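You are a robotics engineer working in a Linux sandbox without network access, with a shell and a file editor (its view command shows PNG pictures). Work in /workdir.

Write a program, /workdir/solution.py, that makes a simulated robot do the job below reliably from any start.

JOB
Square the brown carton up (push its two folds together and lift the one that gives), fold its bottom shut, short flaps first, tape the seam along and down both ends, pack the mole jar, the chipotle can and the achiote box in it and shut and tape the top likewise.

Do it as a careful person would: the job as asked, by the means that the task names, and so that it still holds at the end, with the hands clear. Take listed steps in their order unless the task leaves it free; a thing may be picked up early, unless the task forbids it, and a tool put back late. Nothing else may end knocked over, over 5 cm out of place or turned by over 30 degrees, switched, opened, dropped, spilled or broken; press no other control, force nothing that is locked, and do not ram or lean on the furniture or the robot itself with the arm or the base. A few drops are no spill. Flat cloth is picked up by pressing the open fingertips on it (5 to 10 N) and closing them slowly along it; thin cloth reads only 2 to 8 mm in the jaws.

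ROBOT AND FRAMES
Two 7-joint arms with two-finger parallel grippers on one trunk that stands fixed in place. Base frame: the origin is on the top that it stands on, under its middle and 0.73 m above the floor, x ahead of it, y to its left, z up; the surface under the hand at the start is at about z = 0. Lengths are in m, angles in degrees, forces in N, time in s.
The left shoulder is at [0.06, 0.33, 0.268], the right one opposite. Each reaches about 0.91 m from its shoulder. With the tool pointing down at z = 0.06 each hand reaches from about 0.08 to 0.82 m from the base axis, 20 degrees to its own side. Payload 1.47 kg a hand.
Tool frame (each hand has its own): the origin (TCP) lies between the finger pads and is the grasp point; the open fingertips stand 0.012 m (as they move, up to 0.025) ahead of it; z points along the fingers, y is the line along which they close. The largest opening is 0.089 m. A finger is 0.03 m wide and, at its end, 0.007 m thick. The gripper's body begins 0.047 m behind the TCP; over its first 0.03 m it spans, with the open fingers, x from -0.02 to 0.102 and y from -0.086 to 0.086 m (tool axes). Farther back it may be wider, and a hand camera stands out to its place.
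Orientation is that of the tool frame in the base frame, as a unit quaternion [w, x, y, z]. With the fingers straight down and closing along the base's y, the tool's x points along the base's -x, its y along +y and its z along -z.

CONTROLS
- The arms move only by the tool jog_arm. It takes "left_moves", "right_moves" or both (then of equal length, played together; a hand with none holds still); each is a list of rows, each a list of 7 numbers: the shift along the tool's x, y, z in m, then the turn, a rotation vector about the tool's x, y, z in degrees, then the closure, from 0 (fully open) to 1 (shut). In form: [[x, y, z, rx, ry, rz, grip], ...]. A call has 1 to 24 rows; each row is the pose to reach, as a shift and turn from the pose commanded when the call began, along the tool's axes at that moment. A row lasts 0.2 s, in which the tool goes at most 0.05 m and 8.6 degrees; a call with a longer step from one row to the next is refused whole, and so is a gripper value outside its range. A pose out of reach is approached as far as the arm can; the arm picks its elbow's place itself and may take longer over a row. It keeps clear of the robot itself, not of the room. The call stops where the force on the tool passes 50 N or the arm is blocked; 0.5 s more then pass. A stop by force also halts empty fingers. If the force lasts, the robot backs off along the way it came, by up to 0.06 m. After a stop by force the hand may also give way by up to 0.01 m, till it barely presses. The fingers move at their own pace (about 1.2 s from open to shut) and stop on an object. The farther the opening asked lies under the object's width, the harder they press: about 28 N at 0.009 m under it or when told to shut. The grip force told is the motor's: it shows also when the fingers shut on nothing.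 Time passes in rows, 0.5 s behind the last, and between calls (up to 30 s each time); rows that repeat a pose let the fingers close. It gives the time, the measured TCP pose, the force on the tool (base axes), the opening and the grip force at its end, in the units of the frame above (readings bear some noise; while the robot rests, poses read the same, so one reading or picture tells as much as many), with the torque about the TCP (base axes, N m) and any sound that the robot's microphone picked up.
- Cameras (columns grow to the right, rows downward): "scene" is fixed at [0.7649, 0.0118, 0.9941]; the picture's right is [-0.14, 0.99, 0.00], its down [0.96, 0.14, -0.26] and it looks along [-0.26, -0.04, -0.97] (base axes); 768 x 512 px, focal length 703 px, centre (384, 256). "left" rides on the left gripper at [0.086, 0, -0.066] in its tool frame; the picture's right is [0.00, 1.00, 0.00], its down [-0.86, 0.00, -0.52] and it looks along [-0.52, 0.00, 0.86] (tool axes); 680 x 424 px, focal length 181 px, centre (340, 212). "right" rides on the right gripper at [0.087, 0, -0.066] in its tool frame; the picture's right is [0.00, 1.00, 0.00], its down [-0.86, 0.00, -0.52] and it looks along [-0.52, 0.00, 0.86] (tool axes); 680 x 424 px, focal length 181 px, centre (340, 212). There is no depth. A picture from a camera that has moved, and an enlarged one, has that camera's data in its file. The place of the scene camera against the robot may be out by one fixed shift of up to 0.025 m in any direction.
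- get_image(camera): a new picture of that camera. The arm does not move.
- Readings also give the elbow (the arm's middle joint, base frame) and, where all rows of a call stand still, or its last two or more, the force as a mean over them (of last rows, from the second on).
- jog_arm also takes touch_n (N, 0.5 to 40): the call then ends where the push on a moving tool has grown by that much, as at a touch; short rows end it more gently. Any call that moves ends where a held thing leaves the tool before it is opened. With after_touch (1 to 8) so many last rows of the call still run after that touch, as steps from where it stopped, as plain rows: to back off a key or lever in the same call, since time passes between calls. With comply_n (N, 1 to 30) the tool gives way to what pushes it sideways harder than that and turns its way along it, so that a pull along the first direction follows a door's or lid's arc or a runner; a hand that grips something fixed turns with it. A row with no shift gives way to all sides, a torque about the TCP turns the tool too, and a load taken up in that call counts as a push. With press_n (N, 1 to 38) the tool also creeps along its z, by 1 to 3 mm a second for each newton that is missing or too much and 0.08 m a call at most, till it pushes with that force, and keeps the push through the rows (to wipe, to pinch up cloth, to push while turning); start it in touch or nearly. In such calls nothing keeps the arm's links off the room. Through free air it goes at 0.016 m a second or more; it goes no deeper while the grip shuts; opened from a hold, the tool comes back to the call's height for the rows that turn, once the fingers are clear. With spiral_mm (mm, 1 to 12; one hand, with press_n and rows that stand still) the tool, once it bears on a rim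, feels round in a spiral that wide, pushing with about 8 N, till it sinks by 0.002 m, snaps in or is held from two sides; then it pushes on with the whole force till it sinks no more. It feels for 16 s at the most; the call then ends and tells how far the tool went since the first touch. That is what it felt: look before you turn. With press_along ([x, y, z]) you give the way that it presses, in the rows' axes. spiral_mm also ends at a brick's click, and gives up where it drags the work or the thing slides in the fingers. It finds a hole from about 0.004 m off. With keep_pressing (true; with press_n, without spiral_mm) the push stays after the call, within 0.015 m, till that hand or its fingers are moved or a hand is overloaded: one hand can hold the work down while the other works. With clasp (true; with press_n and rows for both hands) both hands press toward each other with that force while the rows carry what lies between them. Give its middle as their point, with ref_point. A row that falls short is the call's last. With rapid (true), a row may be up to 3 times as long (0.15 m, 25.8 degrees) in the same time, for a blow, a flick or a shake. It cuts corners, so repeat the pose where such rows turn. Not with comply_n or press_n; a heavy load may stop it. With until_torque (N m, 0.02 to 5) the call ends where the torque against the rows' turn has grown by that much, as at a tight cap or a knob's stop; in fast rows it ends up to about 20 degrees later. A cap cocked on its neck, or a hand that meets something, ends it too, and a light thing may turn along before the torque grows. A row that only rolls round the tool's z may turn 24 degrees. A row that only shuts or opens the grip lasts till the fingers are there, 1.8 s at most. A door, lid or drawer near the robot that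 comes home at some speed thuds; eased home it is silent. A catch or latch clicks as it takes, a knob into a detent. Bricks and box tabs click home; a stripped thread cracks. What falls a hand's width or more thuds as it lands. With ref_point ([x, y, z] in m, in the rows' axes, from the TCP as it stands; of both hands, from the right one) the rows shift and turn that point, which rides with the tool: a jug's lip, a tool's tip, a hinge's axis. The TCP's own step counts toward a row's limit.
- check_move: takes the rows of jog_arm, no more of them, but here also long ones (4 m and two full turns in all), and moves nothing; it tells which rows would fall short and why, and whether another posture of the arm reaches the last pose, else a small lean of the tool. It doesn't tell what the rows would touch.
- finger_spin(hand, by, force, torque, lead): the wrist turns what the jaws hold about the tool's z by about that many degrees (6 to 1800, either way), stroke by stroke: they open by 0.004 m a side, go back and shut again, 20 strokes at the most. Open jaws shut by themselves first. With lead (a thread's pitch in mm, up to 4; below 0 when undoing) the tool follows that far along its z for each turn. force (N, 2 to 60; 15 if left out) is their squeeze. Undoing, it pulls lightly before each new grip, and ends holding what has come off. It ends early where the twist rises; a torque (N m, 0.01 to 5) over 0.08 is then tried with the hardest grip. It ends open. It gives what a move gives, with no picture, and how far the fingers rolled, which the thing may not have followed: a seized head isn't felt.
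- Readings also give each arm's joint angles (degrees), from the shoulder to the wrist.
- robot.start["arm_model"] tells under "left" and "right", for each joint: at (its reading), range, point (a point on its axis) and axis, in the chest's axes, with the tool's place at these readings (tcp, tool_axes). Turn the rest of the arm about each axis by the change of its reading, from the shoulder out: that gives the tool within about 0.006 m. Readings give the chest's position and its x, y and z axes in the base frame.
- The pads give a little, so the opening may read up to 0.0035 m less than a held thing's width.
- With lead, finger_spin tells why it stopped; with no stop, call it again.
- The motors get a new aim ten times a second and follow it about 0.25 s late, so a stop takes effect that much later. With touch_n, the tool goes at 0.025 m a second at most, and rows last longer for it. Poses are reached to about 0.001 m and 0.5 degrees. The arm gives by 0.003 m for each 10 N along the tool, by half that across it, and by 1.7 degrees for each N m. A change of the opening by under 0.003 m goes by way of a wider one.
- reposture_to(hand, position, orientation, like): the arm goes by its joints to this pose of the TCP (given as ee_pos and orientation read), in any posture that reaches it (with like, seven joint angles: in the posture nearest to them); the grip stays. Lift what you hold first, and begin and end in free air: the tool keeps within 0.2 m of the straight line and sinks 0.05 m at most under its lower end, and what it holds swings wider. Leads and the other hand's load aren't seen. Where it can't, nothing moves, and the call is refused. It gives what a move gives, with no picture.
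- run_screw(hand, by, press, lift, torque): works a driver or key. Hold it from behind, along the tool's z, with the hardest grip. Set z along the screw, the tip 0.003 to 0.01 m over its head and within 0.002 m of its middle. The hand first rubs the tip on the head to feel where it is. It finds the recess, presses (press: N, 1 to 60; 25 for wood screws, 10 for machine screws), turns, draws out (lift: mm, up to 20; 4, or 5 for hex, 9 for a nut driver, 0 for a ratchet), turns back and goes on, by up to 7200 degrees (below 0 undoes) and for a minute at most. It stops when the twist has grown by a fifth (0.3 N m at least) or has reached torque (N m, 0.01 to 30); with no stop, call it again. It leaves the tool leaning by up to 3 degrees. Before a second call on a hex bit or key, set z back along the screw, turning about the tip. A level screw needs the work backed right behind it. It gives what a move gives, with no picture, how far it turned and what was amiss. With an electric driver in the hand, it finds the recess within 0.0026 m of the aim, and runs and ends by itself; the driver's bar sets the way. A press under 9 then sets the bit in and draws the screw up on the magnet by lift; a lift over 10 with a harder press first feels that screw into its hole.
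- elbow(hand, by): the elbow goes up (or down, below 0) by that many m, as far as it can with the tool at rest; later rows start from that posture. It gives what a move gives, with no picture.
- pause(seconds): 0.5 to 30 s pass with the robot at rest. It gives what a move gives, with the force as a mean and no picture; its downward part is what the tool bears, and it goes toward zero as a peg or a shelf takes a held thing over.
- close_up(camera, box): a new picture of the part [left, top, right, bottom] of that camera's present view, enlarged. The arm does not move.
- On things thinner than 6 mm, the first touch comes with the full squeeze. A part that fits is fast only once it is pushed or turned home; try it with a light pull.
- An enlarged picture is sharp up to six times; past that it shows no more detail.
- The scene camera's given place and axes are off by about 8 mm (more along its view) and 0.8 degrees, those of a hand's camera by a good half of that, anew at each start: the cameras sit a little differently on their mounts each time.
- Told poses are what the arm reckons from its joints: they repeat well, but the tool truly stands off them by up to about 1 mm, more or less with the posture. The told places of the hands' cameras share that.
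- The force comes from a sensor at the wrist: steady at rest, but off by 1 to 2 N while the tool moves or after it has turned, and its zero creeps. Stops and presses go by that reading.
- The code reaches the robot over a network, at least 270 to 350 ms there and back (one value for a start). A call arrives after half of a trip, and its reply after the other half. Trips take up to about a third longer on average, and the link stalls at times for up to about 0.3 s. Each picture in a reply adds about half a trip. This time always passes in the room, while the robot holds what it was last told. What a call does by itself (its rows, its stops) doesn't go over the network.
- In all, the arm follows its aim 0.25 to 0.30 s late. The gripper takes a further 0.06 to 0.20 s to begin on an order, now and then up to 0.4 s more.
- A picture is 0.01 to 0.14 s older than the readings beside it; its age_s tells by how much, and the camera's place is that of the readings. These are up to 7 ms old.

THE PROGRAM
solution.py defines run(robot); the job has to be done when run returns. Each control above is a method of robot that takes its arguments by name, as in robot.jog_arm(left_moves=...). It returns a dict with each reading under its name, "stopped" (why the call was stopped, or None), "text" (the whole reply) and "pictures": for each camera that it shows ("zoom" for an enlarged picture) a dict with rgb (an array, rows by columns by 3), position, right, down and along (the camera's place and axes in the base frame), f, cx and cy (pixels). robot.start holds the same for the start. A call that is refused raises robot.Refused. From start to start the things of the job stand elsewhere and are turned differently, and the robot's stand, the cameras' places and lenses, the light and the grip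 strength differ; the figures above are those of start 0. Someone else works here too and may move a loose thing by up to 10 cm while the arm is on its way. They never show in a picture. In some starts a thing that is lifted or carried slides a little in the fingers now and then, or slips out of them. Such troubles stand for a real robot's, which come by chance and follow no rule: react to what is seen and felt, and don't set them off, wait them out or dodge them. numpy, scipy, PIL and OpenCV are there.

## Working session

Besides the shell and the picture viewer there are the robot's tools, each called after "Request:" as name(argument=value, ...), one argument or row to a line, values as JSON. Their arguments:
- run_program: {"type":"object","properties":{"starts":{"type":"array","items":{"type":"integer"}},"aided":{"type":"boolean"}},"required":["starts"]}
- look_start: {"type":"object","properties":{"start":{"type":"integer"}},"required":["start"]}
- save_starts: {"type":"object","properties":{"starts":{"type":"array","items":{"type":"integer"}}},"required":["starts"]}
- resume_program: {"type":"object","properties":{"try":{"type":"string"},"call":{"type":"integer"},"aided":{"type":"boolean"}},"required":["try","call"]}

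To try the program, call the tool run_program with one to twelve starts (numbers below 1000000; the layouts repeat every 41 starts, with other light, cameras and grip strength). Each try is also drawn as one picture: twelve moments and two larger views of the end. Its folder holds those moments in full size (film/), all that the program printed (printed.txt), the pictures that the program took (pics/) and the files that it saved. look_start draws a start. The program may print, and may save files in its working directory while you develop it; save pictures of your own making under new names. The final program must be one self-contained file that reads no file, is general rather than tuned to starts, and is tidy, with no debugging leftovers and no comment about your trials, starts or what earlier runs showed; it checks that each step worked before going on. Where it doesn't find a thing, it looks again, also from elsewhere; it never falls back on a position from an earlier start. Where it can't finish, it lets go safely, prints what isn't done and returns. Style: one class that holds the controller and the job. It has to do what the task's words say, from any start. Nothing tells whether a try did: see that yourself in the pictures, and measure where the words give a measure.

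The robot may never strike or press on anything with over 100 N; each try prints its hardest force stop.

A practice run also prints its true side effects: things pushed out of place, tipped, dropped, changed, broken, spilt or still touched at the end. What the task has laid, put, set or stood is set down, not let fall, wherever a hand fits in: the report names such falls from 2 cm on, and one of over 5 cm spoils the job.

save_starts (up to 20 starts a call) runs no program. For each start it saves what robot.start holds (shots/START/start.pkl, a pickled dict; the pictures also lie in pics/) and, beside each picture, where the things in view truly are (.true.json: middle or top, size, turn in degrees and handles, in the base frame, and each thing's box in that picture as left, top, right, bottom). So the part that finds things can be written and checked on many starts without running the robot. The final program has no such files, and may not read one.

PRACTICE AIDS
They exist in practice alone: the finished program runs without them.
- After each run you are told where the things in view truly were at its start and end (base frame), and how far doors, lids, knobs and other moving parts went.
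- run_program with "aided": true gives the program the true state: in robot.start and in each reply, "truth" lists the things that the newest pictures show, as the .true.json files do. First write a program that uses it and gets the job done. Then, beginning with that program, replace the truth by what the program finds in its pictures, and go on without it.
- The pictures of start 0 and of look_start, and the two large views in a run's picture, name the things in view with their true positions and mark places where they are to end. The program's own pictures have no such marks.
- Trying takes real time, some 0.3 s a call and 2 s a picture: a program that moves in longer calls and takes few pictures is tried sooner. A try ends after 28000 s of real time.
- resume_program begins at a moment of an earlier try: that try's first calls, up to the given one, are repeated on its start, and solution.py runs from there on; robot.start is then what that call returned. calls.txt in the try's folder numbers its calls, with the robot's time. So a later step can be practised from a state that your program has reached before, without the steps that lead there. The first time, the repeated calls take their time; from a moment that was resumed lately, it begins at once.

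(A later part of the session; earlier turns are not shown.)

View /workdir/runs/014_start27/film.png

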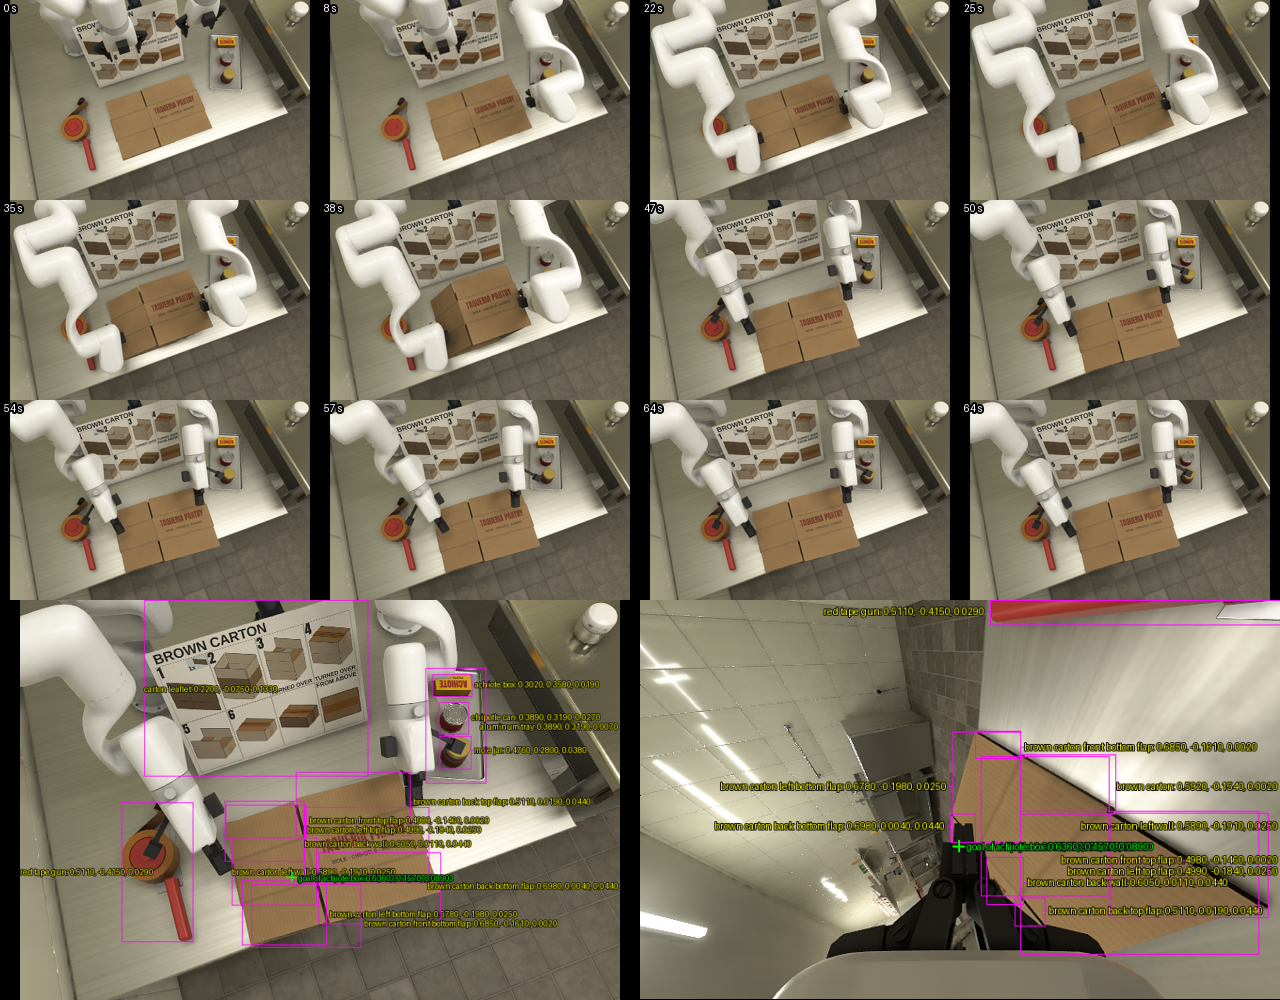

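```bash
cd /workdir && cat > exp.py <<'EOF'
SIDE={'left':1,'right':-1}
G=1.
PAD=V(-.015,0,.016)
def hold(h,P,u,roll,lean=0):
    """side of the fingertips against a fold at P"""
    out=SIDE[h]*u
    R=rot(u,-roll)@frame(-UP*cos(lean)-out*sin(lean),out)
    return (P-R@PAD,R,G)
def run(robot):
    b=Dev(robot,27)
    M=V(.55,-.075,0); M2=V(.55,-.075,0); u=Y; a=X
    r0=-20; r1=55; ln=12
    def pair(L,zl,zr,roll,lean=ln,M=M):
        w=np.sqrt(L*L-(zl-zr)**2)/2
        return {'left':hold('left',M+w*u+zl*UP,u,roll,lean),'right':hold('right',M-w*u+zr*UP,u,roll,lean)}
    def both(ps,**k): return b.move({h:[p[h] for p in ps] for h in HANDS},**k)
    def span(): return norm(np.subtract(*[b.measured(h)[0]+b.measured(h)[1]@PAD for h in HANDS]))
    pre=[pair(.44,.08,.08,r0),pair(.44,.015,.015,r0),pair(.37,.17,.17,r1,ln,M2),pair(.29,.15,.15,r1,ln,M2)]
    for h in HANDS: b.reach(h,[p[h] for p in pre])
    z=.018
    both([pair(.44,z,z,r0)]); b.ft('low'); both([pair(.395,z,z,r0)],step=.004); b.show('clamp %.3f'%span()); b.mark('clamp')
    both([pair(.395,.085,z,r0)],step=.01); s0=span()
    for L in np.arange(.375,.34,-.004):
        both([pair(L,.085,z,r0)]); print('%.3f %.3f'%(L,span()),b.force('left'))
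        if span()<s0-.005: break
    b.show('pop')
    L=span()-.007
    both([pair(L,.085,z,r0)],step=.01); b.show('ease %.3f'%span()); b.mark('pop')
    b.peek('right',b.aim['right'][0],.04); b.peek('left',b.aim['left'][0],.04)
    def at(f):
        r=(r1-r0)*f; LL=L+(.362-L)*f; off=.05+.05*f
        zz=.157*sin(r)+off*cos(r)+.015
        return pair(LL,zz,zz,r0+r,ln,M+(M2-M)*f)
    both([at(f) for f in (.15,.3,.5)],step=.02); b.show('half %.3f'%span())
    both([at(f) for f in (.7,.85,1)],step=.02); b.show('turn %.3f'%span())
    b.peek('right',b.aim['right'][0],.04); b.peek('left',b.aim['left'][0],.04)
    z=.153
    both([pair(.33,z,z,r1,ln,M2)],step=.008); b.show('down %.3f'%span()); b.mark('down')
    for L in (.295,.27):
        both([pair(L,z,z,r1,ln,M2)],step=.005); b.show('%.3f'%span())
    both([pair(.40,z,z,r1,ln,M2)],step=.008); T=b.show('free'); b.mark('free')
EOF
python3 build.py exp.py && python3 dev/mock.py 27 | head -3
```

```text
reach left 0.67 [ 20.  32. -10.  96.  22.  72.  93.]
reach right 0.67 [-42.  40.  48.  98. -16.  74. 103.]
low [ 0.554 -0.313  0.03 ] [0. 0. 0.] [0, 0, 0.0] [0. 0. 0.] 
```

Request:
run_program(
  starts=[27],
  aided=true,
)

```text
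start 27: the program ran to its end; ended at 48 s after 30 calls; force stops 0; side effects: none; picture: runs/015_start27/film.png
truly, at the start (base frame, m): mole jar middle [0.476, 0.28, 0.038], turned -104.0 degrees; brown carton inside top [0.575, -0.16, 0.089], turned 90.0 degrees; chipotle can middle [0.389, 0.319, 0.027], turned -122.0 degrees; achiote box middle [0.302, 0.358, 0.019], turned -110.0 degrees; carton leaflet middle [0.22, -0.075, 0.133], turned 90.0 degrees; brown carton left top flap middle [0.44, -0.195, 0.009], turned to 0.0 degrees (shut 90.0, open 0.0); brown carton front top flap middle [0.436, -0.16, 0.002], turned to 0.0 degrees (shut 90.0, open 0.0); brown carton back top flap middle [0.436, 0.01, 0.012], turned to 0.0 degrees (shut 90.0, open 0.0); brown carton left wall middle [0.53, -0.195, 0.009], turned to 2.0 degrees (shut 90.0, open 0.0); aluminum tray middle [0.389, 0.319, 0.007], turned -114.0 degrees; brown carton back wall middle [0.53, 0.01, 0.012], turned to 178.0 degrees (shut 90.0, open 0.0); brown carton left bottom flap middle [0.62, -0.195, 0.009], turned to 0.0 degrees (shut 90.0, open 0.0); brown carton front bottom flap middle [0.624, -0.16, 0.002], turned to 0.0 degrees (shut 90.0, open 0.0); brown carton back bottom flap middle [0.624, 0.01, 0.012], turned to 0.0 degrees (shut 90.0, open 0.0); red tape gun middle [0.511, -0.415, 0.029], turned -180.0 degrees
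truly, at the end (base frame, m): brown carton middle [0.527, -0.153, 0.002], turned 91.0 degrees; mole jar middle [0.476, 0.28, 0.038], turned -104.0 degrees; brown carton inside top [0.572, -0.152, 0.089], turned 91.0 degrees; chipotle can middle [0.389, 0.319, 0.027], turned -122.0 degrees; achiote box middle [0.302, 0.358, 0.019], turned -110.0 degrees; brown carton left wall middle [0.527, -0.188, 0.009], turned to 2.0 degrees (shut 90.0, open 0.0); red tape gun middle [0.511, -0.415, 0.029], turned -180.0 degrees; brown carton back wall middle [0.525, 0.017, 0.012], turned to 178.0 degrees (shut 90.0, open 0.0); brown carton left bottom flap middle [0.617, -0.187, 0.009], turned to 0.0 degrees (shut 90.0, open 0.0); brown carton back bottom flap middle [0.619, 0.018, 0.011], turned to 0.4 degrees (shut 90.0, open 0.0); brown carton left top flap middle [0.437, -0.189, 0.009], turned to 0.0 degrees (shut 90.0, open 0.0); brown carton back top flap middle [0.431, 0.016, 0.011], turned to 0.4 degrees (shut 90.0, open 0.0); brown carton front bottom flap middle [0.621, -0.152, 0.002], turned to 0.0 degrees (shut 90.0, open 0.0); brown carton front top flap middle [0.433, -0.154, 0.002], turned to 0.0 degrees (shut 90.0, open 0.0); aluminum tray middle [0.389, 0.319, 0.007], turned -114.0 degrees; carton leaflet middle [0.233, -0.081, 0.133], turned 94.0 degrees
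truly, parts that move: brown carton left top flap turns from 90 (shut) to 0 (open) degrees: 0 at the start, 0 to 0 on the way, 0 at the end; brown carton front top flap turns from 90 (shut) to 0 (open) degrees: 0 at the start, 0 to 0 on the way, 0 at the end; brown carton back top flap turns from 90 (shut) to 0 (open) degrees: 0 at the start, 0 to 0.4 on the way, 0.4 at the end; brown carton left wall turns from 90 (shut) to 0 (open) degrees: 2 at the start, 2 to 2 on the way, 2 at the end; brown carton back wall turns from 90 (shut) to 0 (open) degrees: 178 at the start, 178 to 178 on the way, 178 at the end; brown carton left bottom flap turns from 90 (shut) to 0 (open) degrees: 0 at the start, 0 to 0 on the way, 0 at the end; brown carton front bottom flap turns from 90 (shut) to 0 (open) degrees: 0 at the start, 0 to 0 on the way, 0 at the end; brown carton back bottom flap turns from 90 (shut) to 0 (open) degrees: 0 at the start, 0 to 0.4 on the way, 0.4 at the end
reach left 0.67 [ 20.  32. -10.  96.  22.  72.  93.]
reach right 0.67 [-42.  40.  48.  98. -16.  74. 103.]
low [ 0.553 -0.312  0.029] [0.6 1.  0.3] [-0.12, 0.07, 0.07] [ 0.4 -0.6  0.2] the right upper arm leant on something, up to 6 N
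clamp 0.398 wall [2.0]  [0.574, -0.168, 0.089] 90.0 F [0.2 4.5 0. ] [ 1.  -1.7  3.8]
MARK clamp 9 t=22
0.375 0.375 [-0.2  0.1 -0.2]
pop wall [2.0]  [0.572, -0.155, 0.089] 91.0 F [-0.2  0.1 -0.2] [ 0.3 -1.   4.6]
ease 0.367 wall [2.0]  [0.572, -0.153, 0.089] 91.0 F [ 0.1  0.2 -0.2] [ 0.5 -1.5  4.5]
MARK pop 14 t=27
half 0.364 wall [2.0]  [0.572, -0.152, 0.089] 91.0 F [-0.1 -0.3 -0.2] [0.3 0.3 0.2]
turn 0.362 wall [2.0]  [0.572, -0.152, 0.089] 91.0 F [ 0.  -0.6  0.4] [ 0.2  0.6 -0.4]
down 0.330 wall [2.0]  [0.572, -0.152, 0.089] 91.0 F [ 0.  -0.2  0.2] [ 0.4  0.2 -0.1]
MARK down 24 t=39
0.294 wall [2.0]  [0.572, -0.152, 0.089] 91.0 F [ 0.  -0.4  0.3] [ 0.5  0.2 -0.6]
0.269 wall [2.0]  [0.572, -0.152, 0.089] 91.0 F [-0.1 -0.2  0.2] [ 0.3  0.5 -0.3]
free wall [2.0]  [0.572, -0.152, 0.089] 91.0 F [ 0.3 -0.3  0.2] [0.5 0.2 0. ]
MARK free 30 t=47
```

```bash
cd /workdir && cat runs/015_start27/calls.txt | cut -c1-150 | head -20; python3 - <<'EOF'
import sys; sys.path.insert(0,'dev')
from lib import *
L=readlog('runs/015_start27')
for i,(n,k,o) in enumerate(L[:12]):
    if 'left_ee_pos' in o: print(i,n,o['left_ee_pos'],o['right_ee_pos'],o['right_joint angles'],[l for l in o['text'].split('\n') if not l.startswith(('left','right','chest','time'))][:3])
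EOF
python3 mont.py 3 512 runs/015_start27/film/*0[0-5]*.png; ls runs/015_start27/film
```

```text
1 2.1 s jog_arm
2 7.7 s reposture_to
3 8.8 s jog_arm
4 11.2 s jog_arm
5 17.0 s reposture_to
6 18.1 s jog_arm
7 19.5 s jog_arm
8 21.6 s jog_arm
9 22.1 s get_image
10 24.6 s jog_arm
11 25.7 s jog_arm
12 26.1 s get_image
13 27.4 s jog_arm
14 27.8 s get_image
15 28.4 s close_up
16 29.0 s close_up
17 31.9 s jog_arm
18 32.3 s get_image
19 35.4 s jog_arm
20 35.8 s get_image
0 start [0.3669, 0.1359, 0.3202] [0.368, -0.1327, 0.3167] [63.0, -24.8, -24.6, 124.0, -10.2, 78.9, -137.7] []
1 jog_arm [0.3669, 0.1357, 0.32] [0.368, -0.1327, 0.3166] [63.0, -24.7, -24.6, 123.9, -10.2, 78.9, -137.7] []
2 reposture_to [0.5542, 0.163, 0.0919] [0.368, -0.1327, 0.3166] [63.0, -24.7, -24.6, 123.9, -10.2, 78.9, -137.7] []
3 jog_arm [0.5541, 0.1627, 0.0919] [0.368, -0.1327, 0.3166] [63.0, -24.7, -24.6, 123.9, -10.2, 78.9, -137.7] []
4 jog_arm [0.5542, 0.1628, 0.0917] [0.368, -0.1326, 0.3165] [63.0, -24.7, -24.6, 124.0, -10.2, 78.9, -137.7] []
5 reposture_to [0.5542, 0.1628, 0.0918] [0.5547, -0.3136, 0.0919] [-43.0, 40.6, 49.5, 98.4, -16.9, 73.8, 103.9] []
6 jog_arm [0.5542, 0.1628, 0.0917] [0.5538, -0.3119, 0.0918] [-42.9, 40.5, 49.5, 98.6, -16.8, 73.7, 104.0] []
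7 jog_arm [0.5544, 0.1629, 0.0296] [0.5534, -0.3125, 0.0294] [-40.6, 46.6, 45.8, 99.9, -20.7, 67.2, 104.7] ['the right upper arm leant on something, up to 6 N']
8 jog_arm [0.5556, 0.1426, 0.0299] [0.5546, -0.2916, 0.0306] [-38.6, 46.2, 45.9, 100.2, -20.2, 66.3, 106.4] []
10 jog_arm [0.5542, 0.1373, 0.0967] [0.5542, -0.2877, 0.0312] [-38.2, 46.2, 45.9, 100.3, -20.2, 66.2, 106.6] []
11 jog_arm [0.5544, 0.1279, 0.0967] [0.5541, -0.2768, 0.0311] [-37.1, 46.2, 45.9, 100.4, -19.9, 65.9, 107.5] []
00_0s.png
01_8s.png
02_17s.png
03_22s.png
04_26s.png
05_28s.png
06_36s.png
07_40s.png
08_42s.png
09_44s.png
10_47s.png
11_48s.png
```

View /tmp/m.png

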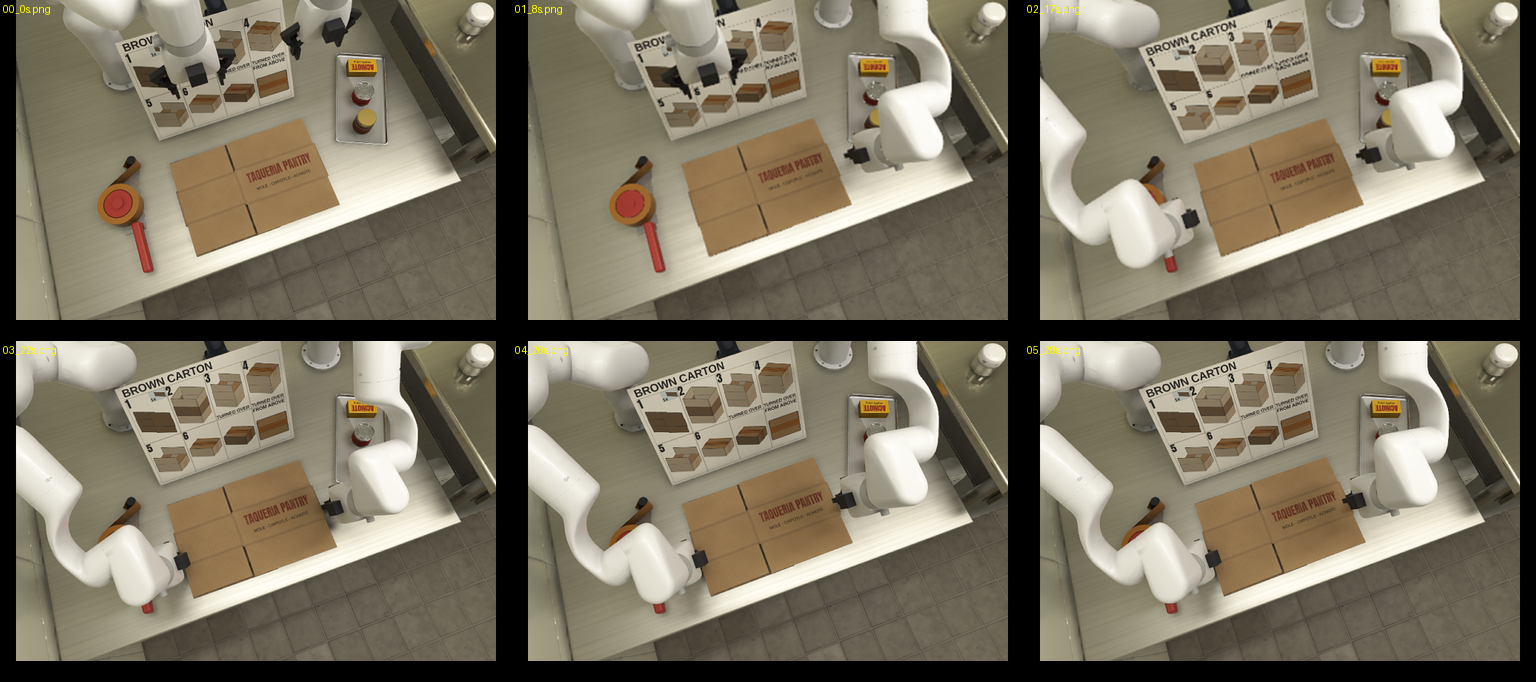

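```bash
cd /workdir && cat dev/overlay.py; sed -n 120,200p dev/lib.py; ls runs/015_start27/pics | head -30
```

```text
import sys; sys.path.insert(0,'/workdir/dev')
from lib import *
from PIL import Image
import cv2
# link index, point at zero readings relative to shoulder, radius
S=[(0,0,0,-.2,.05),(0,0,0,-.1,.05),(0,0,0,0,.055),(1,0,-.09,0,.052),(1,0,-.09,.07,.048),(1,0,-.06,.13,.05),(1,0,0,.17,.05),(2,.02,0,.24,.05),(2,.0525,0,.293,.048),
(3,.0525,.09,.293,.045),(3,.0,.09,.33,.042),(3,-.025,.06,.39,.042),(3,-.025,0,.44,.045),(4,-.025,0,.5,.043),(4,-.025,-.055,.56,.035),(4,-.025,-.06,.635,.04),(5,-.025,0,.635,.045),(5,-.025,.04,.635,.04),(5,-.101,0,.635,.047),(5,-.101,0,.69,.042)]
def links(A,q):
    t=np.radians(q-A.at); Rs=np.eye(3)+np.sin(t)[:,None,None]*A.K+(1-np.cos(t))[:,None,None]*A.K2
    R=np.eye(3); p=np.zeros(3); out=[]
    for i in range(7):
        P=R@A.pt[i]+p; R=R@Rs[i]; p=P-R@A.pt[i]; out.append((R,p))
    return out
ims=[]
for s in (11,33,16,4):
    d=pickle.load(open(f'/workdir/shots/{s}/start.pkl','rb')); c=d['pictures']['scene']; im=c['rgb'].copy()
    for h in HANDS:
        A=Arm(d['arm_model'][h]); L0=links(A,np.zeros(7)); L=links(A,A.at)
        for k,x,y,z,r in S:
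            P=L[k][0]@(L0[k][0].T@(A.pt[0]+V(x,y,z)-L0[k][1]))+L[k][1]
            dd=(P-c['position'])@c['along']
            if dd>.05: cv2.circle(im,tuple(proj(c,P).astype(int).tolist()),int(r*c['f']/dd),[(255,0,0),(0,160,0),(0,0,255),(255,0,255),(0,200,200),(255,128,0)][k],1)
    ims.append(im[:340])
Image.fromarray(np.vstack([np.hstack(ims[:2]),np.hstack(ims[2:])])).save('/tmp/m.png')
def repost(b,h,p,R,q=None):
    q=nominal(h,p,R) if q is None else q
    b.o=b.r.reposture_to(hand=h,position=list(map(float,p)),orientation=R2q(R),like=list(map(float,q))); b.sync(h)
    if b.o['stopped'] or np.abs(q-b.o[h+'_joint angles']).max()>5: print('repost',h,q.round(),b.o[h+'_joint angles'],b.o['stopped'])
def loadpic(f):
    import json; from PIL import Image
    c={k:np.array(v) if isinstance(v,list) else v for k,v in json.load(open(f[:-4]+'.json')).items()}; c['rgb']=np.array(Image.open(f).convert('RGB')); return c
def plane_view(c,o,eu,ev,w,h,res):
    import cv2
    U,W=np.meshgrid((np.arange(int(w/res))+.5)*res-w/2,(np.arange(int(h/res))+.5)*res-h/2)
    uv=proj(c,np.array(o)+U[...,None]*np.array(eu)+W[...,None]*np.array(ev)).astype(np.float32)-.5
    return cv2.remap(c['rgb'],uv[...,0],uv[...,1],cv2.INTER_LINEAR)
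def grid(im,res,step=.01):
    import cv2
    o=im.copy(); H,W=im.shape[:2]
    for k in range(-60,61):
        col=(0,255,255) if k%5 else (0,0,255)
        x=int(W/2+k*step/res); y=int(H/2+k*step/res)
        cv2.line(o,(x,0),(x,H),col); cv2.line(o,(0,y),(W,y),col)
    o=cv2.addWeighted(im,.7,o,.3,0); cv2.circle(o,(W//2,H//2),4,(255,0,255)); return o
def lookat(cam,P,up):
    """tool pose that puts the hand camera at cam looking at P with tool x toward up"""
    a=unit(np.array(P)-cam); Rc=frame(a,up); R=Rc@rot([0,1,0],31.1)
    return np.array(cam)-R@V(.086,0,-.066),R
000_left.json
000_left.png
000_right.json
000_right.png
000_scene.json
000_scene.png
011_scene.json
011_scene.png
014_scene.json
014_scene.png
016_scene.json
016_scene.png
017_zoom.json
017_zoom.png
018_zoom.json
018_zoom.png
020_scene.json
020_scene.png
022_scene.json
022_scene.png
023_zoom.json
023_zoom.png
024_zoom.json
024_zoom.png
026_scene.json
026_scene.png
028_scene.json
028_scene.png
030_scene.json
030_scene.png
```

```bash
cd /workdir && cat > dev/overlay.py <<'EOF'
import sys; sys.path.insert(0,'/workdir/dev')
from lib import loadpic,readlog,proj
import pickle
from PIL import Image
exec(open('/workdir/src/a_geom.py').read())
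ims=[]
for run,pic,k in (('015_start27','011',8),('014_start27','011',8)):
    L=readlog('runs/'+run); c=loadpic(f'runs/{run}/pics/{pic}_scene.png'); im=c['rgb'].copy(); o=L[k][2]
    for h in HANDS:
        A=Arm(L[0][2]['arm_model'][h],np.array(L[0][2]['chest position']))
        print(h,A.points[0],A.axes[:2].round(2),o[h+'_joint angles'])
        for P,r,l in zip(A.balls(np.array([o[h+'_joint angles']]))[0],A.radii,A.link):
            dd=(P-c['position'])@c['along']
            if dd>.05: cv2.circle(im,tuple(proj(c,P).astype(int).tolist()),int(r*c['f']/dd),[(255,0,0),(0,160,0),(0,0,255),(255,0,255),(0,200,200),(255,128,0)][l],1)
    ims.append(im)
Image.fromarray(np.hstack(ims)).save('/tmp/m.png')
EOF
python3 dev/overlay.py
```

```text
left [0.0598 0.3302 0.2681] [[ 0.    0.   -1.  ]
 [ 0.88  0.48  0.  ]] [21.4, 38.6, -8.6, 96.0, 24.1, 64.4, 92.1]
right [ 0.0598 -0.3298  0.2681] [[ 0.    0.    1.  ]
 [-0.89  0.45  0.  ]] [-38.6, 46.2, 45.9, 100.2, -20.2, 66.3, 106.4]
left [0.0598 0.3302 0.2681] [[ 0.    0.   -1.  ]
 [ 0.88  0.48  0.  ]] [42.3, 59.6, -40.9, 72.7, 37.7, 96.5, 88.2]
right [ 0.0598 -0.3298  0.2681] [[ 0.    0.    1.  ]
 [-0.89  0.45  0.  ]] [5.5, 45.9, -2.8, 84.5, 3.2, 84.7, 91.9]
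```

View /tmp/m.png

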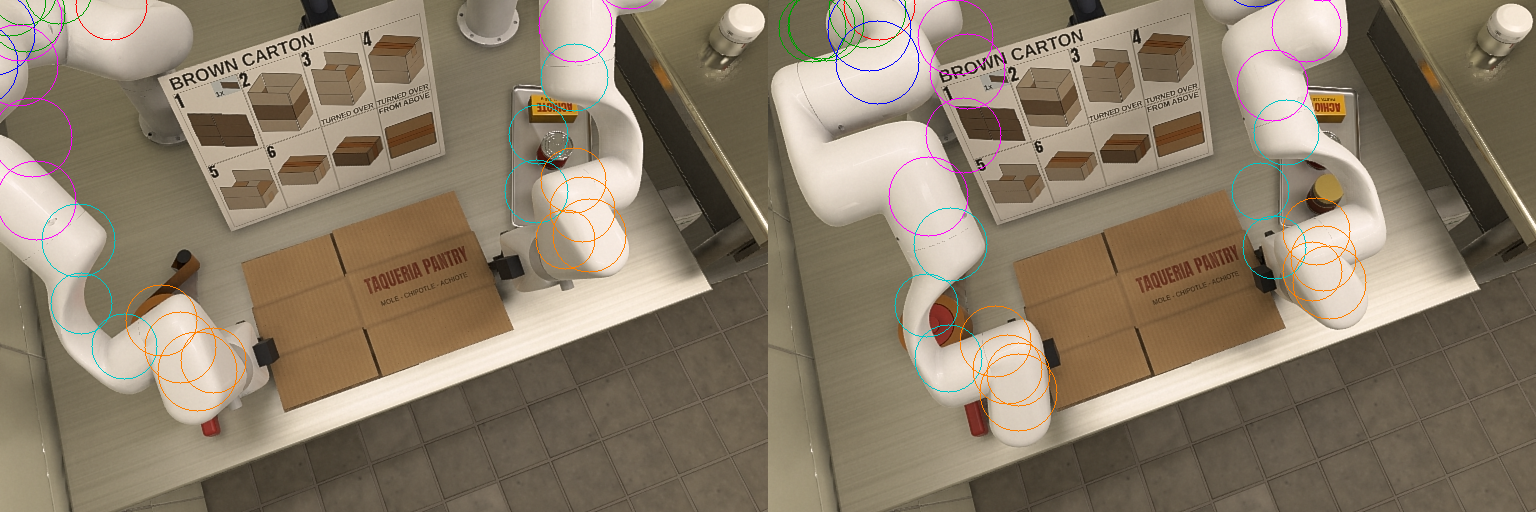

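```bash
cd /workdir && python3 - <<'EOF'
import re
s=open('src/a_geom.py').read()
a=s.index('# Balls that cover an arm'); b=s.index('def hand_balls')
s=s[:a]+'''# Balls that cover the left arm: link, place from the shoulder with all joints at zero, radius.
# The right arm is its mirror image.
ARM_BALLS = np.array([
    (0, 0, 0, 0, .055), (1, 0, -.088, 0, .058), (1, 0, -.085, .07, .05), (1, 0, -.06, .13, .05),
    (1, 0, 0, .17, .05), (2, .02, 0, .24, .05), (2, .0525, 0, .293, .048), (3, .0525, .075, .293, .048),
    (3, .015, .07, .34, .045), (3, -.025, .045, .39, .045), (3, -.025, 0, .43, .043), (4, -.025, 0, .5, .043),
    (4, -.025, .06, .555, .036), (4, -.025, .06, .635, .042), (5, -.025, 0, .635, .043),
    (5, -.065, 0, .635, .043), (5, -.105, 0, .63, .048), (5, -.101, 0, .69, .044)])


'''+s[b:]
s=s.replace('''        self.local = np.einsum("sji,sj->si", R[0, self.link], self.points[0] + ARM_BALLS[:, 1:4] - t[0, self.link])''','''        places = self.points[0] + ARM_BALLS[:, 1:4] * (1, np.sign(self.points[0, 1]), 1)
        self.local = np.einsum("sji,sj->si", R[0, self.link], places - t[0, self.link])''')
open('src/a_geom.py','w').write(s)
EOF
python3 dev/overlay.py >/dev/null
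```

```text
(no output)
```

View /tmp/m.png

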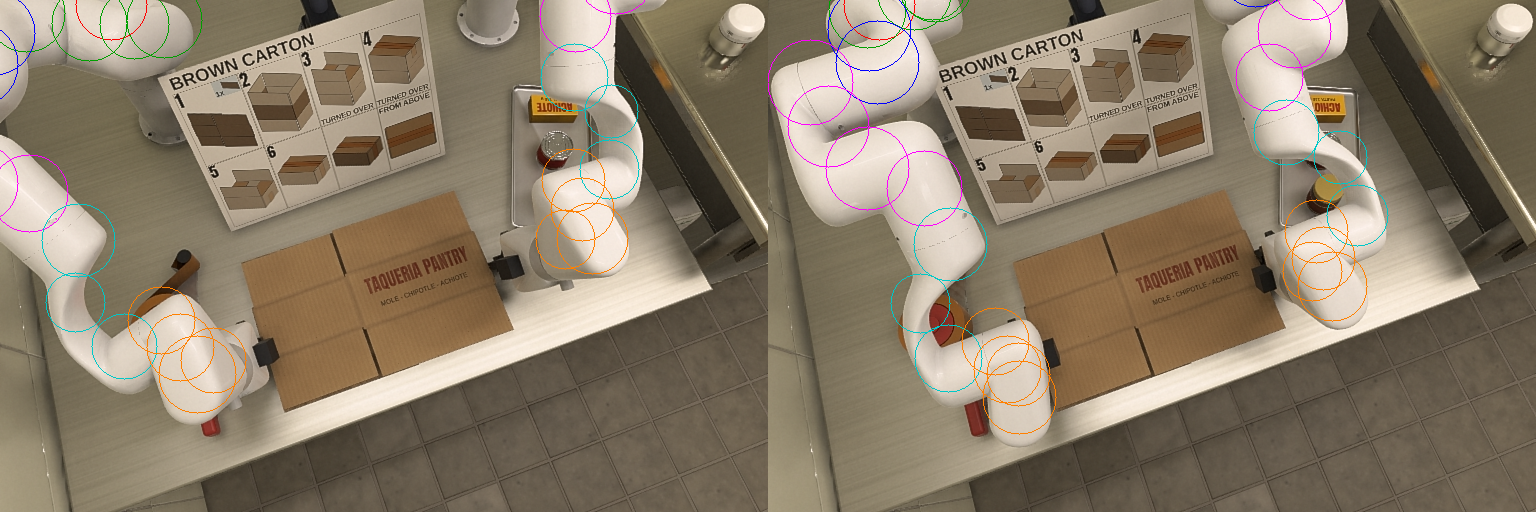

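```bash
cd /workdir && python3 - <<'EOF'
s=open('exp.py').read()
s=s.replace("def pair(L,zl,zr,roll,lean=ln,M=M)","def pair(L,zl,zr,roll,lean=0,M=M)").replace("z=.018","z=.0105").replace("return pair(LL,zz,zz,r0+r,ln,","return pair(LL,zz,zz,r0+r,ln*f,").replace(".085",".08")
open('exp.py','w').write(s)
EOF
python3 build.py exp.py && python3 dev/mock.py 27 | head -3
```

```text
reach left 0.98 [ 32.  36. -20.  90.  17.  77.  97.]
reach right 0.7 [ 138.  -45. -123.   96.  -32.   81.  115.]
low [ 0.555 -0.31   0.026] [0. 0. 0.] [0, 0, 0.0] [0. 0. 0.] 
```

Request:
run_program(
  starts=[27],
  aided=true,
)

```text
start 27: the program ran to its end; ended at 58 s after 38 calls; force stops 0; side effects: none; picture: runs/016_start27/film.png
truly, at the start (base frame, m): mole jar middle [0.476, 0.28, 0.038], turned -104.0 degrees; brown carton inside top [0.575, -0.16, 0.089], turned 90.0 degrees; chipotle can middle [0.389, 0.319, 0.027], turned -122.0 degrees; achiote box middle [0.302, 0.358, 0.019], turned -110.0 degrees; carton leaflet middle [0.22, -0.075, 0.133], turned 90.0 degrees; brown carton left top flap middle [0.44, -0.195, 0.009], turned to 0.0 degrees (shut 90.0, open 0.0); brown carton front top flap middle [0.436, -0.16, 0.002], turned to 0.0 degrees (shut 90.0, open 0.0); brown carton back top flap middle [0.436, 0.01, 0.012], turned to 0.0 degrees (shut 90.0, open 0.0); brown carton left wall middle [0.53, -0.195, 0.009], turned to 2.0 degrees (shut 90.0, open 0.0); aluminum tray middle [0.389, 0.319, 0.007], turned -114.0 degrees; brown carton back wall middle [0.53, 0.01, 0.012], turned to 178.0 degrees (shut 90.0, open 0.0); brown carton left bottom flap middle [0.62, -0.195, 0.009], turned to 0.0 degrees (shut 90.0, open 0.0); brown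 carton front bottom flap middle [0.624, -0.16, 0.002], turned to 0.0 degrees (shut 90.0, open 0.0); brown carton back bottom flap middle [0.624, 0.01, 0.012], turned to 0.0 degrees (shut 90.0, open 0.0); red tape gun middle [0.511, -0.415, 0.029], turned -180.0 degrees
truly, at the end (base frame, m): brown carton middle [0.609, -0.141, 0.137], turned 64.0 degrees; mole jar middle [0.476, 0.28, 0.038], turned -104.0 degrees; brown carton inside top [0.532, -0.102, 0.181], turned 64.0 degrees; chipotle can middle [0.389, 0.319, 0.027], turned -122.0 degrees; achiote box middle [0.302, 0.358, 0.019], turned -110.0 degrees; brown carton left wall middle [0.498, -0.184, 0.137], turned to 66.9 degrees (shut 90.0, open 0.0); brown carton right wall middle [0.607, 0.033, 0.137], turned to 66.9 degrees (shut 90.0, open 0.0); brown carton left bottom flap middle [0.498, -0.184, 0.226], turned to 0.0 degrees (shut 90.0, open 0.0); brown carton right bottom flap middle [0.607, 0.033, 0.226], turned to -0.0 degrees (shut 90.0, open 0.0); brown carton back wall middle [0.495, -0.01, 0.137], turned to 113.1 degrees (shut 90.0, open 0.0); brown carton left top flap middle [0.498, -0.184, 0.047], turned to 0.0 degrees (shut 90.0, open 0.0); brown carton right top flap middle [0.607, 0.033, 0.047], turned to -0.0 degrees (shut 90.0, open 0.0); brown carton back bottom flap middle [0.495, -0.01, 0.23], turned to 0.0 degrees (shut 90.0, open 0.0); brown carton front bottom flap middle [0.609, -0.141, 0.23], turned to 0.0 degrees (shut 90.0, open 0.0); red tape gun middle [0.511, -0.415, 0.029], turned -180.0 degrees; brown carton back top flap middle [0.495, -0.01, 0.043], turned to 0.1 degrees (shut 90.0, open 0.0)
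truly, parts that move: brown carton left top flap turns from 90 (shut) to 0 (open) degrees: 0 at the start, 0 to 0 on the way, 0 at the end; brown carton front top flap turns from 90 (shut) to 0 (open) degrees: 0 at the start, 0 to 0 on the way, -0 at the end; brown carton back top flap turns from 90 (shut) to 0 (open) degrees: 0 at the start, 0 to 0.1 on the way, 0.1 at the end; brown carton left wall turns from 90 (shut) to 0 (open) degrees: 2 at the start, 2 to 102.4 on the way, 66.9 at the end; brown carton back wall turns from 90 (shut) to 0 (open) degrees: 178 at the start, 77.6 to 178 on the way, 113.1 at the end; brown carton left bottom flap turns from 90 (shut) to 0 (open) degrees: 0 at the start, 0 to 0 on the way, 0 at the end; brown carton front bottom flap turns from 90 (shut) to 0 (open) degrees: 0 at the start, 0 to 0 on the way, 0 at the end; brown carton back bottom flap turns from 90 (shut) to 0 (open) degrees: 0 at the start, 0 to 0 on the way, 0 at the end
reach left 0.98 [ 32.  36. -20.  90.  17.  77.  97.]
reach right 0.7 [ 138.  -45. -123.   96.  -32.   81.  115.]
low [ 0.555 -0.31   0.025] [0.6 1.1 0.5] [-0.15, 0.06, 0.06] [0.2 0.3 0.3]
clamp 0.409 wall [2.0]  [0.575, -0.161, 0.089] 90.0 F [-0.2  8.7  1.3] [ 0.3 -7.9  1.9]
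MARK clamp 9 t=22
0.375 0.409 [ 0.2 21.   2.7]
0.371 0.409 [ 0.2 24.   3.4]
0.367 0.409 [ 0.3 26.6  3.7]
0.363 0.409 [ 0.3 28.8  4.3]
0.359 0.409 [ 0.  31.1  4.7]
0.355 0.409 [ 0.  33.7  5. ]
0.351 0.409 [ 0.3 35.8  5.6]
0.347 0.409 [ 0.4 38.   5.9]
0.343 0.409 [ 0.1 40.7  6.4]
pop wall [2.1]  [0.579, -0.173, 0.108] 89.0 F [ 0.1 40.7  6.4] [ -2.8 -41.3   7.8]
ease 0.409 wall [2.1]  [0.575, -0.173, 0.107] 90.0 F [ 0.   4.7 -0.2] [ 0.9 -4.5  0.8]
MARK pop 22 t=37
half 0.410 wall [2.1]  [0.517, -0.16, 0.242] 90.0 F [-0.3 19.7 -0.6] [  0.4 -19.3  -0.8]
turn 0.364 wall [59.1]  [0.527, -0.111, 0.217] 67.0 F [ 0.2  1.3 -0.4] [ 0.9 -1.9 -0.8]
down 0.331 wall [76.6]  [0.542, -0.092, 0.181] 60.0 F [0.1 1.7 1.4] [ 0.6 -2.6  0.4]
MARK down 32 t=50
0.297 wall [92.4]  [0.555, -0.073, 0.181] 55.0 F [0.1 1.7 0.6] [ 0.2 -1.6  0. ]
0.271 wall [102.3]  [0.563, -0.061, 0.182] 51.0 F [ 0.6  0.8 -0.5] [ 0.2 -1.  -0.9]
free wall [66.9]  [0.532, -0.102, 0.181] 64.0 F [ 0.3 -0.4  0.3] [0.4 0.5 0.1]
MARK free 38 t=57
```

```bash
cd /workdir && R=runs/016_start27; python3 mont.py 3 512 $(ls $R/pics/*scene.png | tail -6 | head -2) $(ls $R/pics/*scene.png | tail -1) $(ls $R/pics/*zoom.png | sed -n '1p;3p;4p')
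```

```text
(no output)
```

View /tmp/m.png

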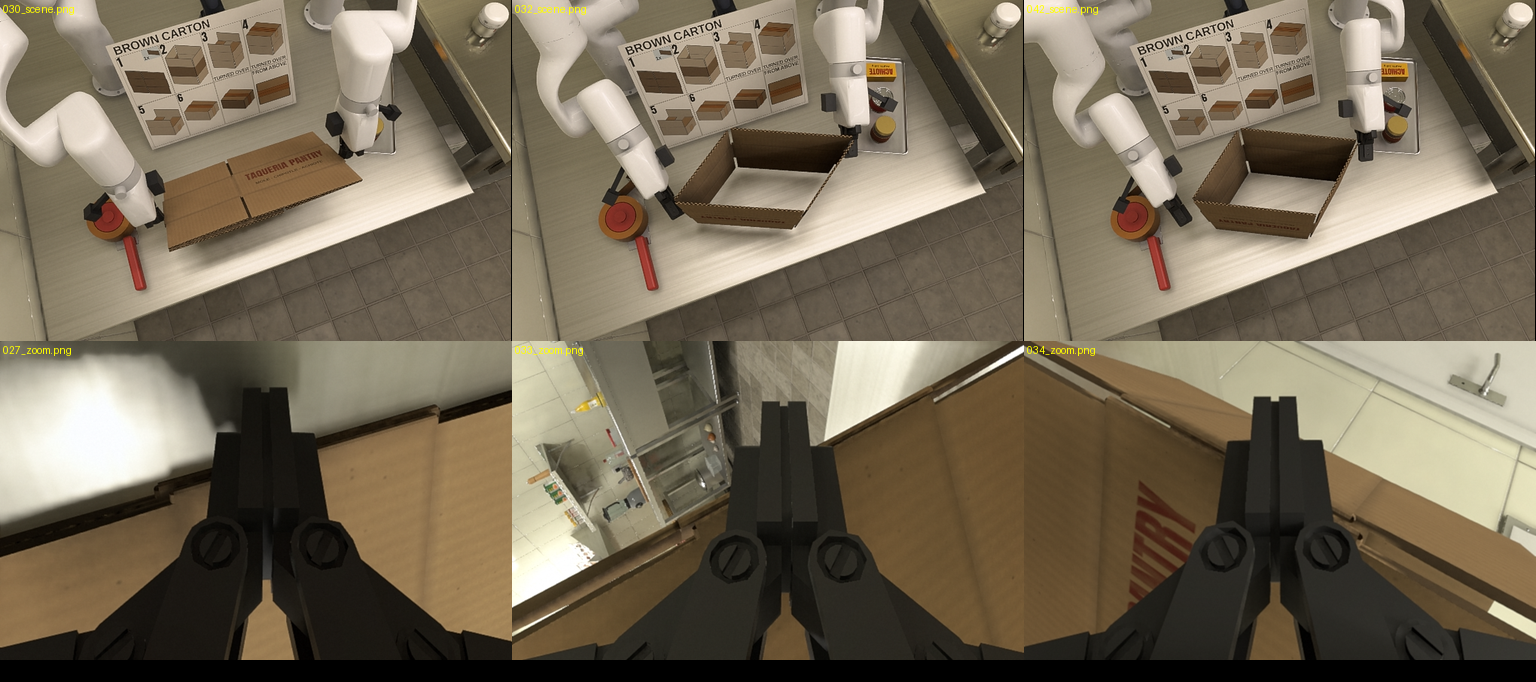

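```bash
cd /workdir
cp exp.py dev/exp_stand.py
cat > dev/common.py <<'EOF'
SIDE={'left':1,'right':-1}
def poke(h,P,u,lean,g=1.,tilt=0):
    out=SIDE[h]*u
    R=rot(u,-tilt)@frame(-UP*cos(lean)-out*sin(lean),out)
    return (P-R@V(0,0,TIP-.013*(1-g)**2),R,g)
def both(b,ps,**k): return b.move({h:[p[h] for p in ps] for h in HANDS},**k)
EOF
cat dev/common.py > exp.py; cat >> exp.py <<'EOF'
def run(robot):
    b=Dev(robot,state=('016_start27','free'))
    T=b.show('start')
    Pl,Pr=V(*T['right bottom flap']['centre'][:2],0),V(*T['left bottom flap']['centre'][:2],0)
    c0=(Pl+Pr)/2; yaw0=heading(Pl-Pr); th0=T['left wall']['now']
    b.things['carton']=[block(c0+.137*UP,rot(UP,yaw0),(.31,.17,.274))]
    def pinch(c,yaw,th,z,g):
        u=rot(UP,yaw)@X; w=rot(UP,yaw+th-180)@X
        return {h:(c+SIDE[h]*.122*u+z*UP,frame(-UP,w),g) for h in HANDS}
    c=V(.53,-.075,0); u=Y; a=X
    path=[pinch(c0,yaw0,th0,.32,.5),pinch(c0,yaw0,th0,.24,.5),pinch(c,90,127,.24,1),pinch(c,90,90,.32,.5),{h:poke(h,c+SIDE[h]*.15*u+.25*UP,u,15) for h in HANDS},{h:poke(h,c+SIDE[h]*.05*u+.2*UP,u,35) for h in HANDS}]
    both(b,[{h:(b.aim[h][0]+.12*UP+.03*SIDE[h]*Y,b.aim[h][1],.5) for h in HANDS}])
    for h in HANDS: b.reach(h,[p[h] for p in path],avoid=(np.array([[0,0,5.]]),np.array([.01])))
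    both(b,[pinch(c0,yaw0,th0,.24,.5)]); both(b,[pinch(c0,yaw0,th0,.24,1)]); b.show('pinch %.4f %.4f'%(b.width('left'),b.width('right')))
    both(b,[pinch(c0,yaw0,th0,.243,1)]+[pinch(c0+(c-c0)*f,yaw0+(90-yaw0)*f,th0+(126-th0)*f,.243,1) for f in np.linspace(.1,1,10)]); b.show('over')
    both(b,[pinch(c,90,90,.24,1)]); b.show('back'); b.ft()
    both(b,[pinch(c,90,90,.24,.5)]); both(b,[pinch(c,90,90,.32,.5)]); b.show('free'); b.mark('square')
    def short(phi,r=.068,off=.012,lean=15):
        return {h:poke(h,c+SIDE[h]*u*(.122-r*sin(phi)+off*cos(phi))+UP*(.1835+r*cos(phi)+.004*sin(phi)),u,lean) for h in HANDS}
    both(b,[{h:poke(h,c+SIDE[h]*.17*u+.3*UP,u,15) for h in HANDS},short(0,off=.04)])
    both(b,[short(p) for p in range(0,46,15)],step=.01); b.show('45')
    both(b,[short(p,r=.06) for p in range(60,91,15)],step=.01); b.show('90')
    both(b,[short(p,r=.06) for p in (105,120,130)],step=.01); b.show('130')
    both(b,[{h:poke(h,c+SIDE[h]*.09*u+.31*UP,u,15) for h in HANDS}]); b.show('shorts'); b.mark('shorts')
    def long(phi,r=.066,off=.009,st=0,up=0):
        return {h:poke(h,c-SIDE[h]*a*(.087-r*sin(phi)+off*cos(phi))+UP*(up+.1875+r*cos(phi)+.011*sin(phi))+SIDE[h]*u*st,u,35) for h in HANDS}
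    both(b,[long(0,off=.035,up=.06,st=.03),long(0,off=.035)])
    both(b,[long(p) for p in range(0,46,15)],step=.01); b.show('45')
    both(b,[long(60,.055,st=.005),long(75,.05,st=.015),long(90,.045,st=.025)],step=.01); b.show('90'); b.mark('held')
    both(b,[long(90,.045,st=.025,up=.08)]); b.show('longs'); b.mark('longs')
EOF
python3 build.py exp.py && python3 dev/mock.py 27 016_start27 free 2>&1| tail -3
```

```text
    Pl,Pr=V(*T['right bottom flap']['centre'][:2],0),V(*T['left bottom flap']['centre'][:2],0)
             ~^^^^^^^^^^^^^^^^^^^^^
KeyError: 'right bottom flap'
```

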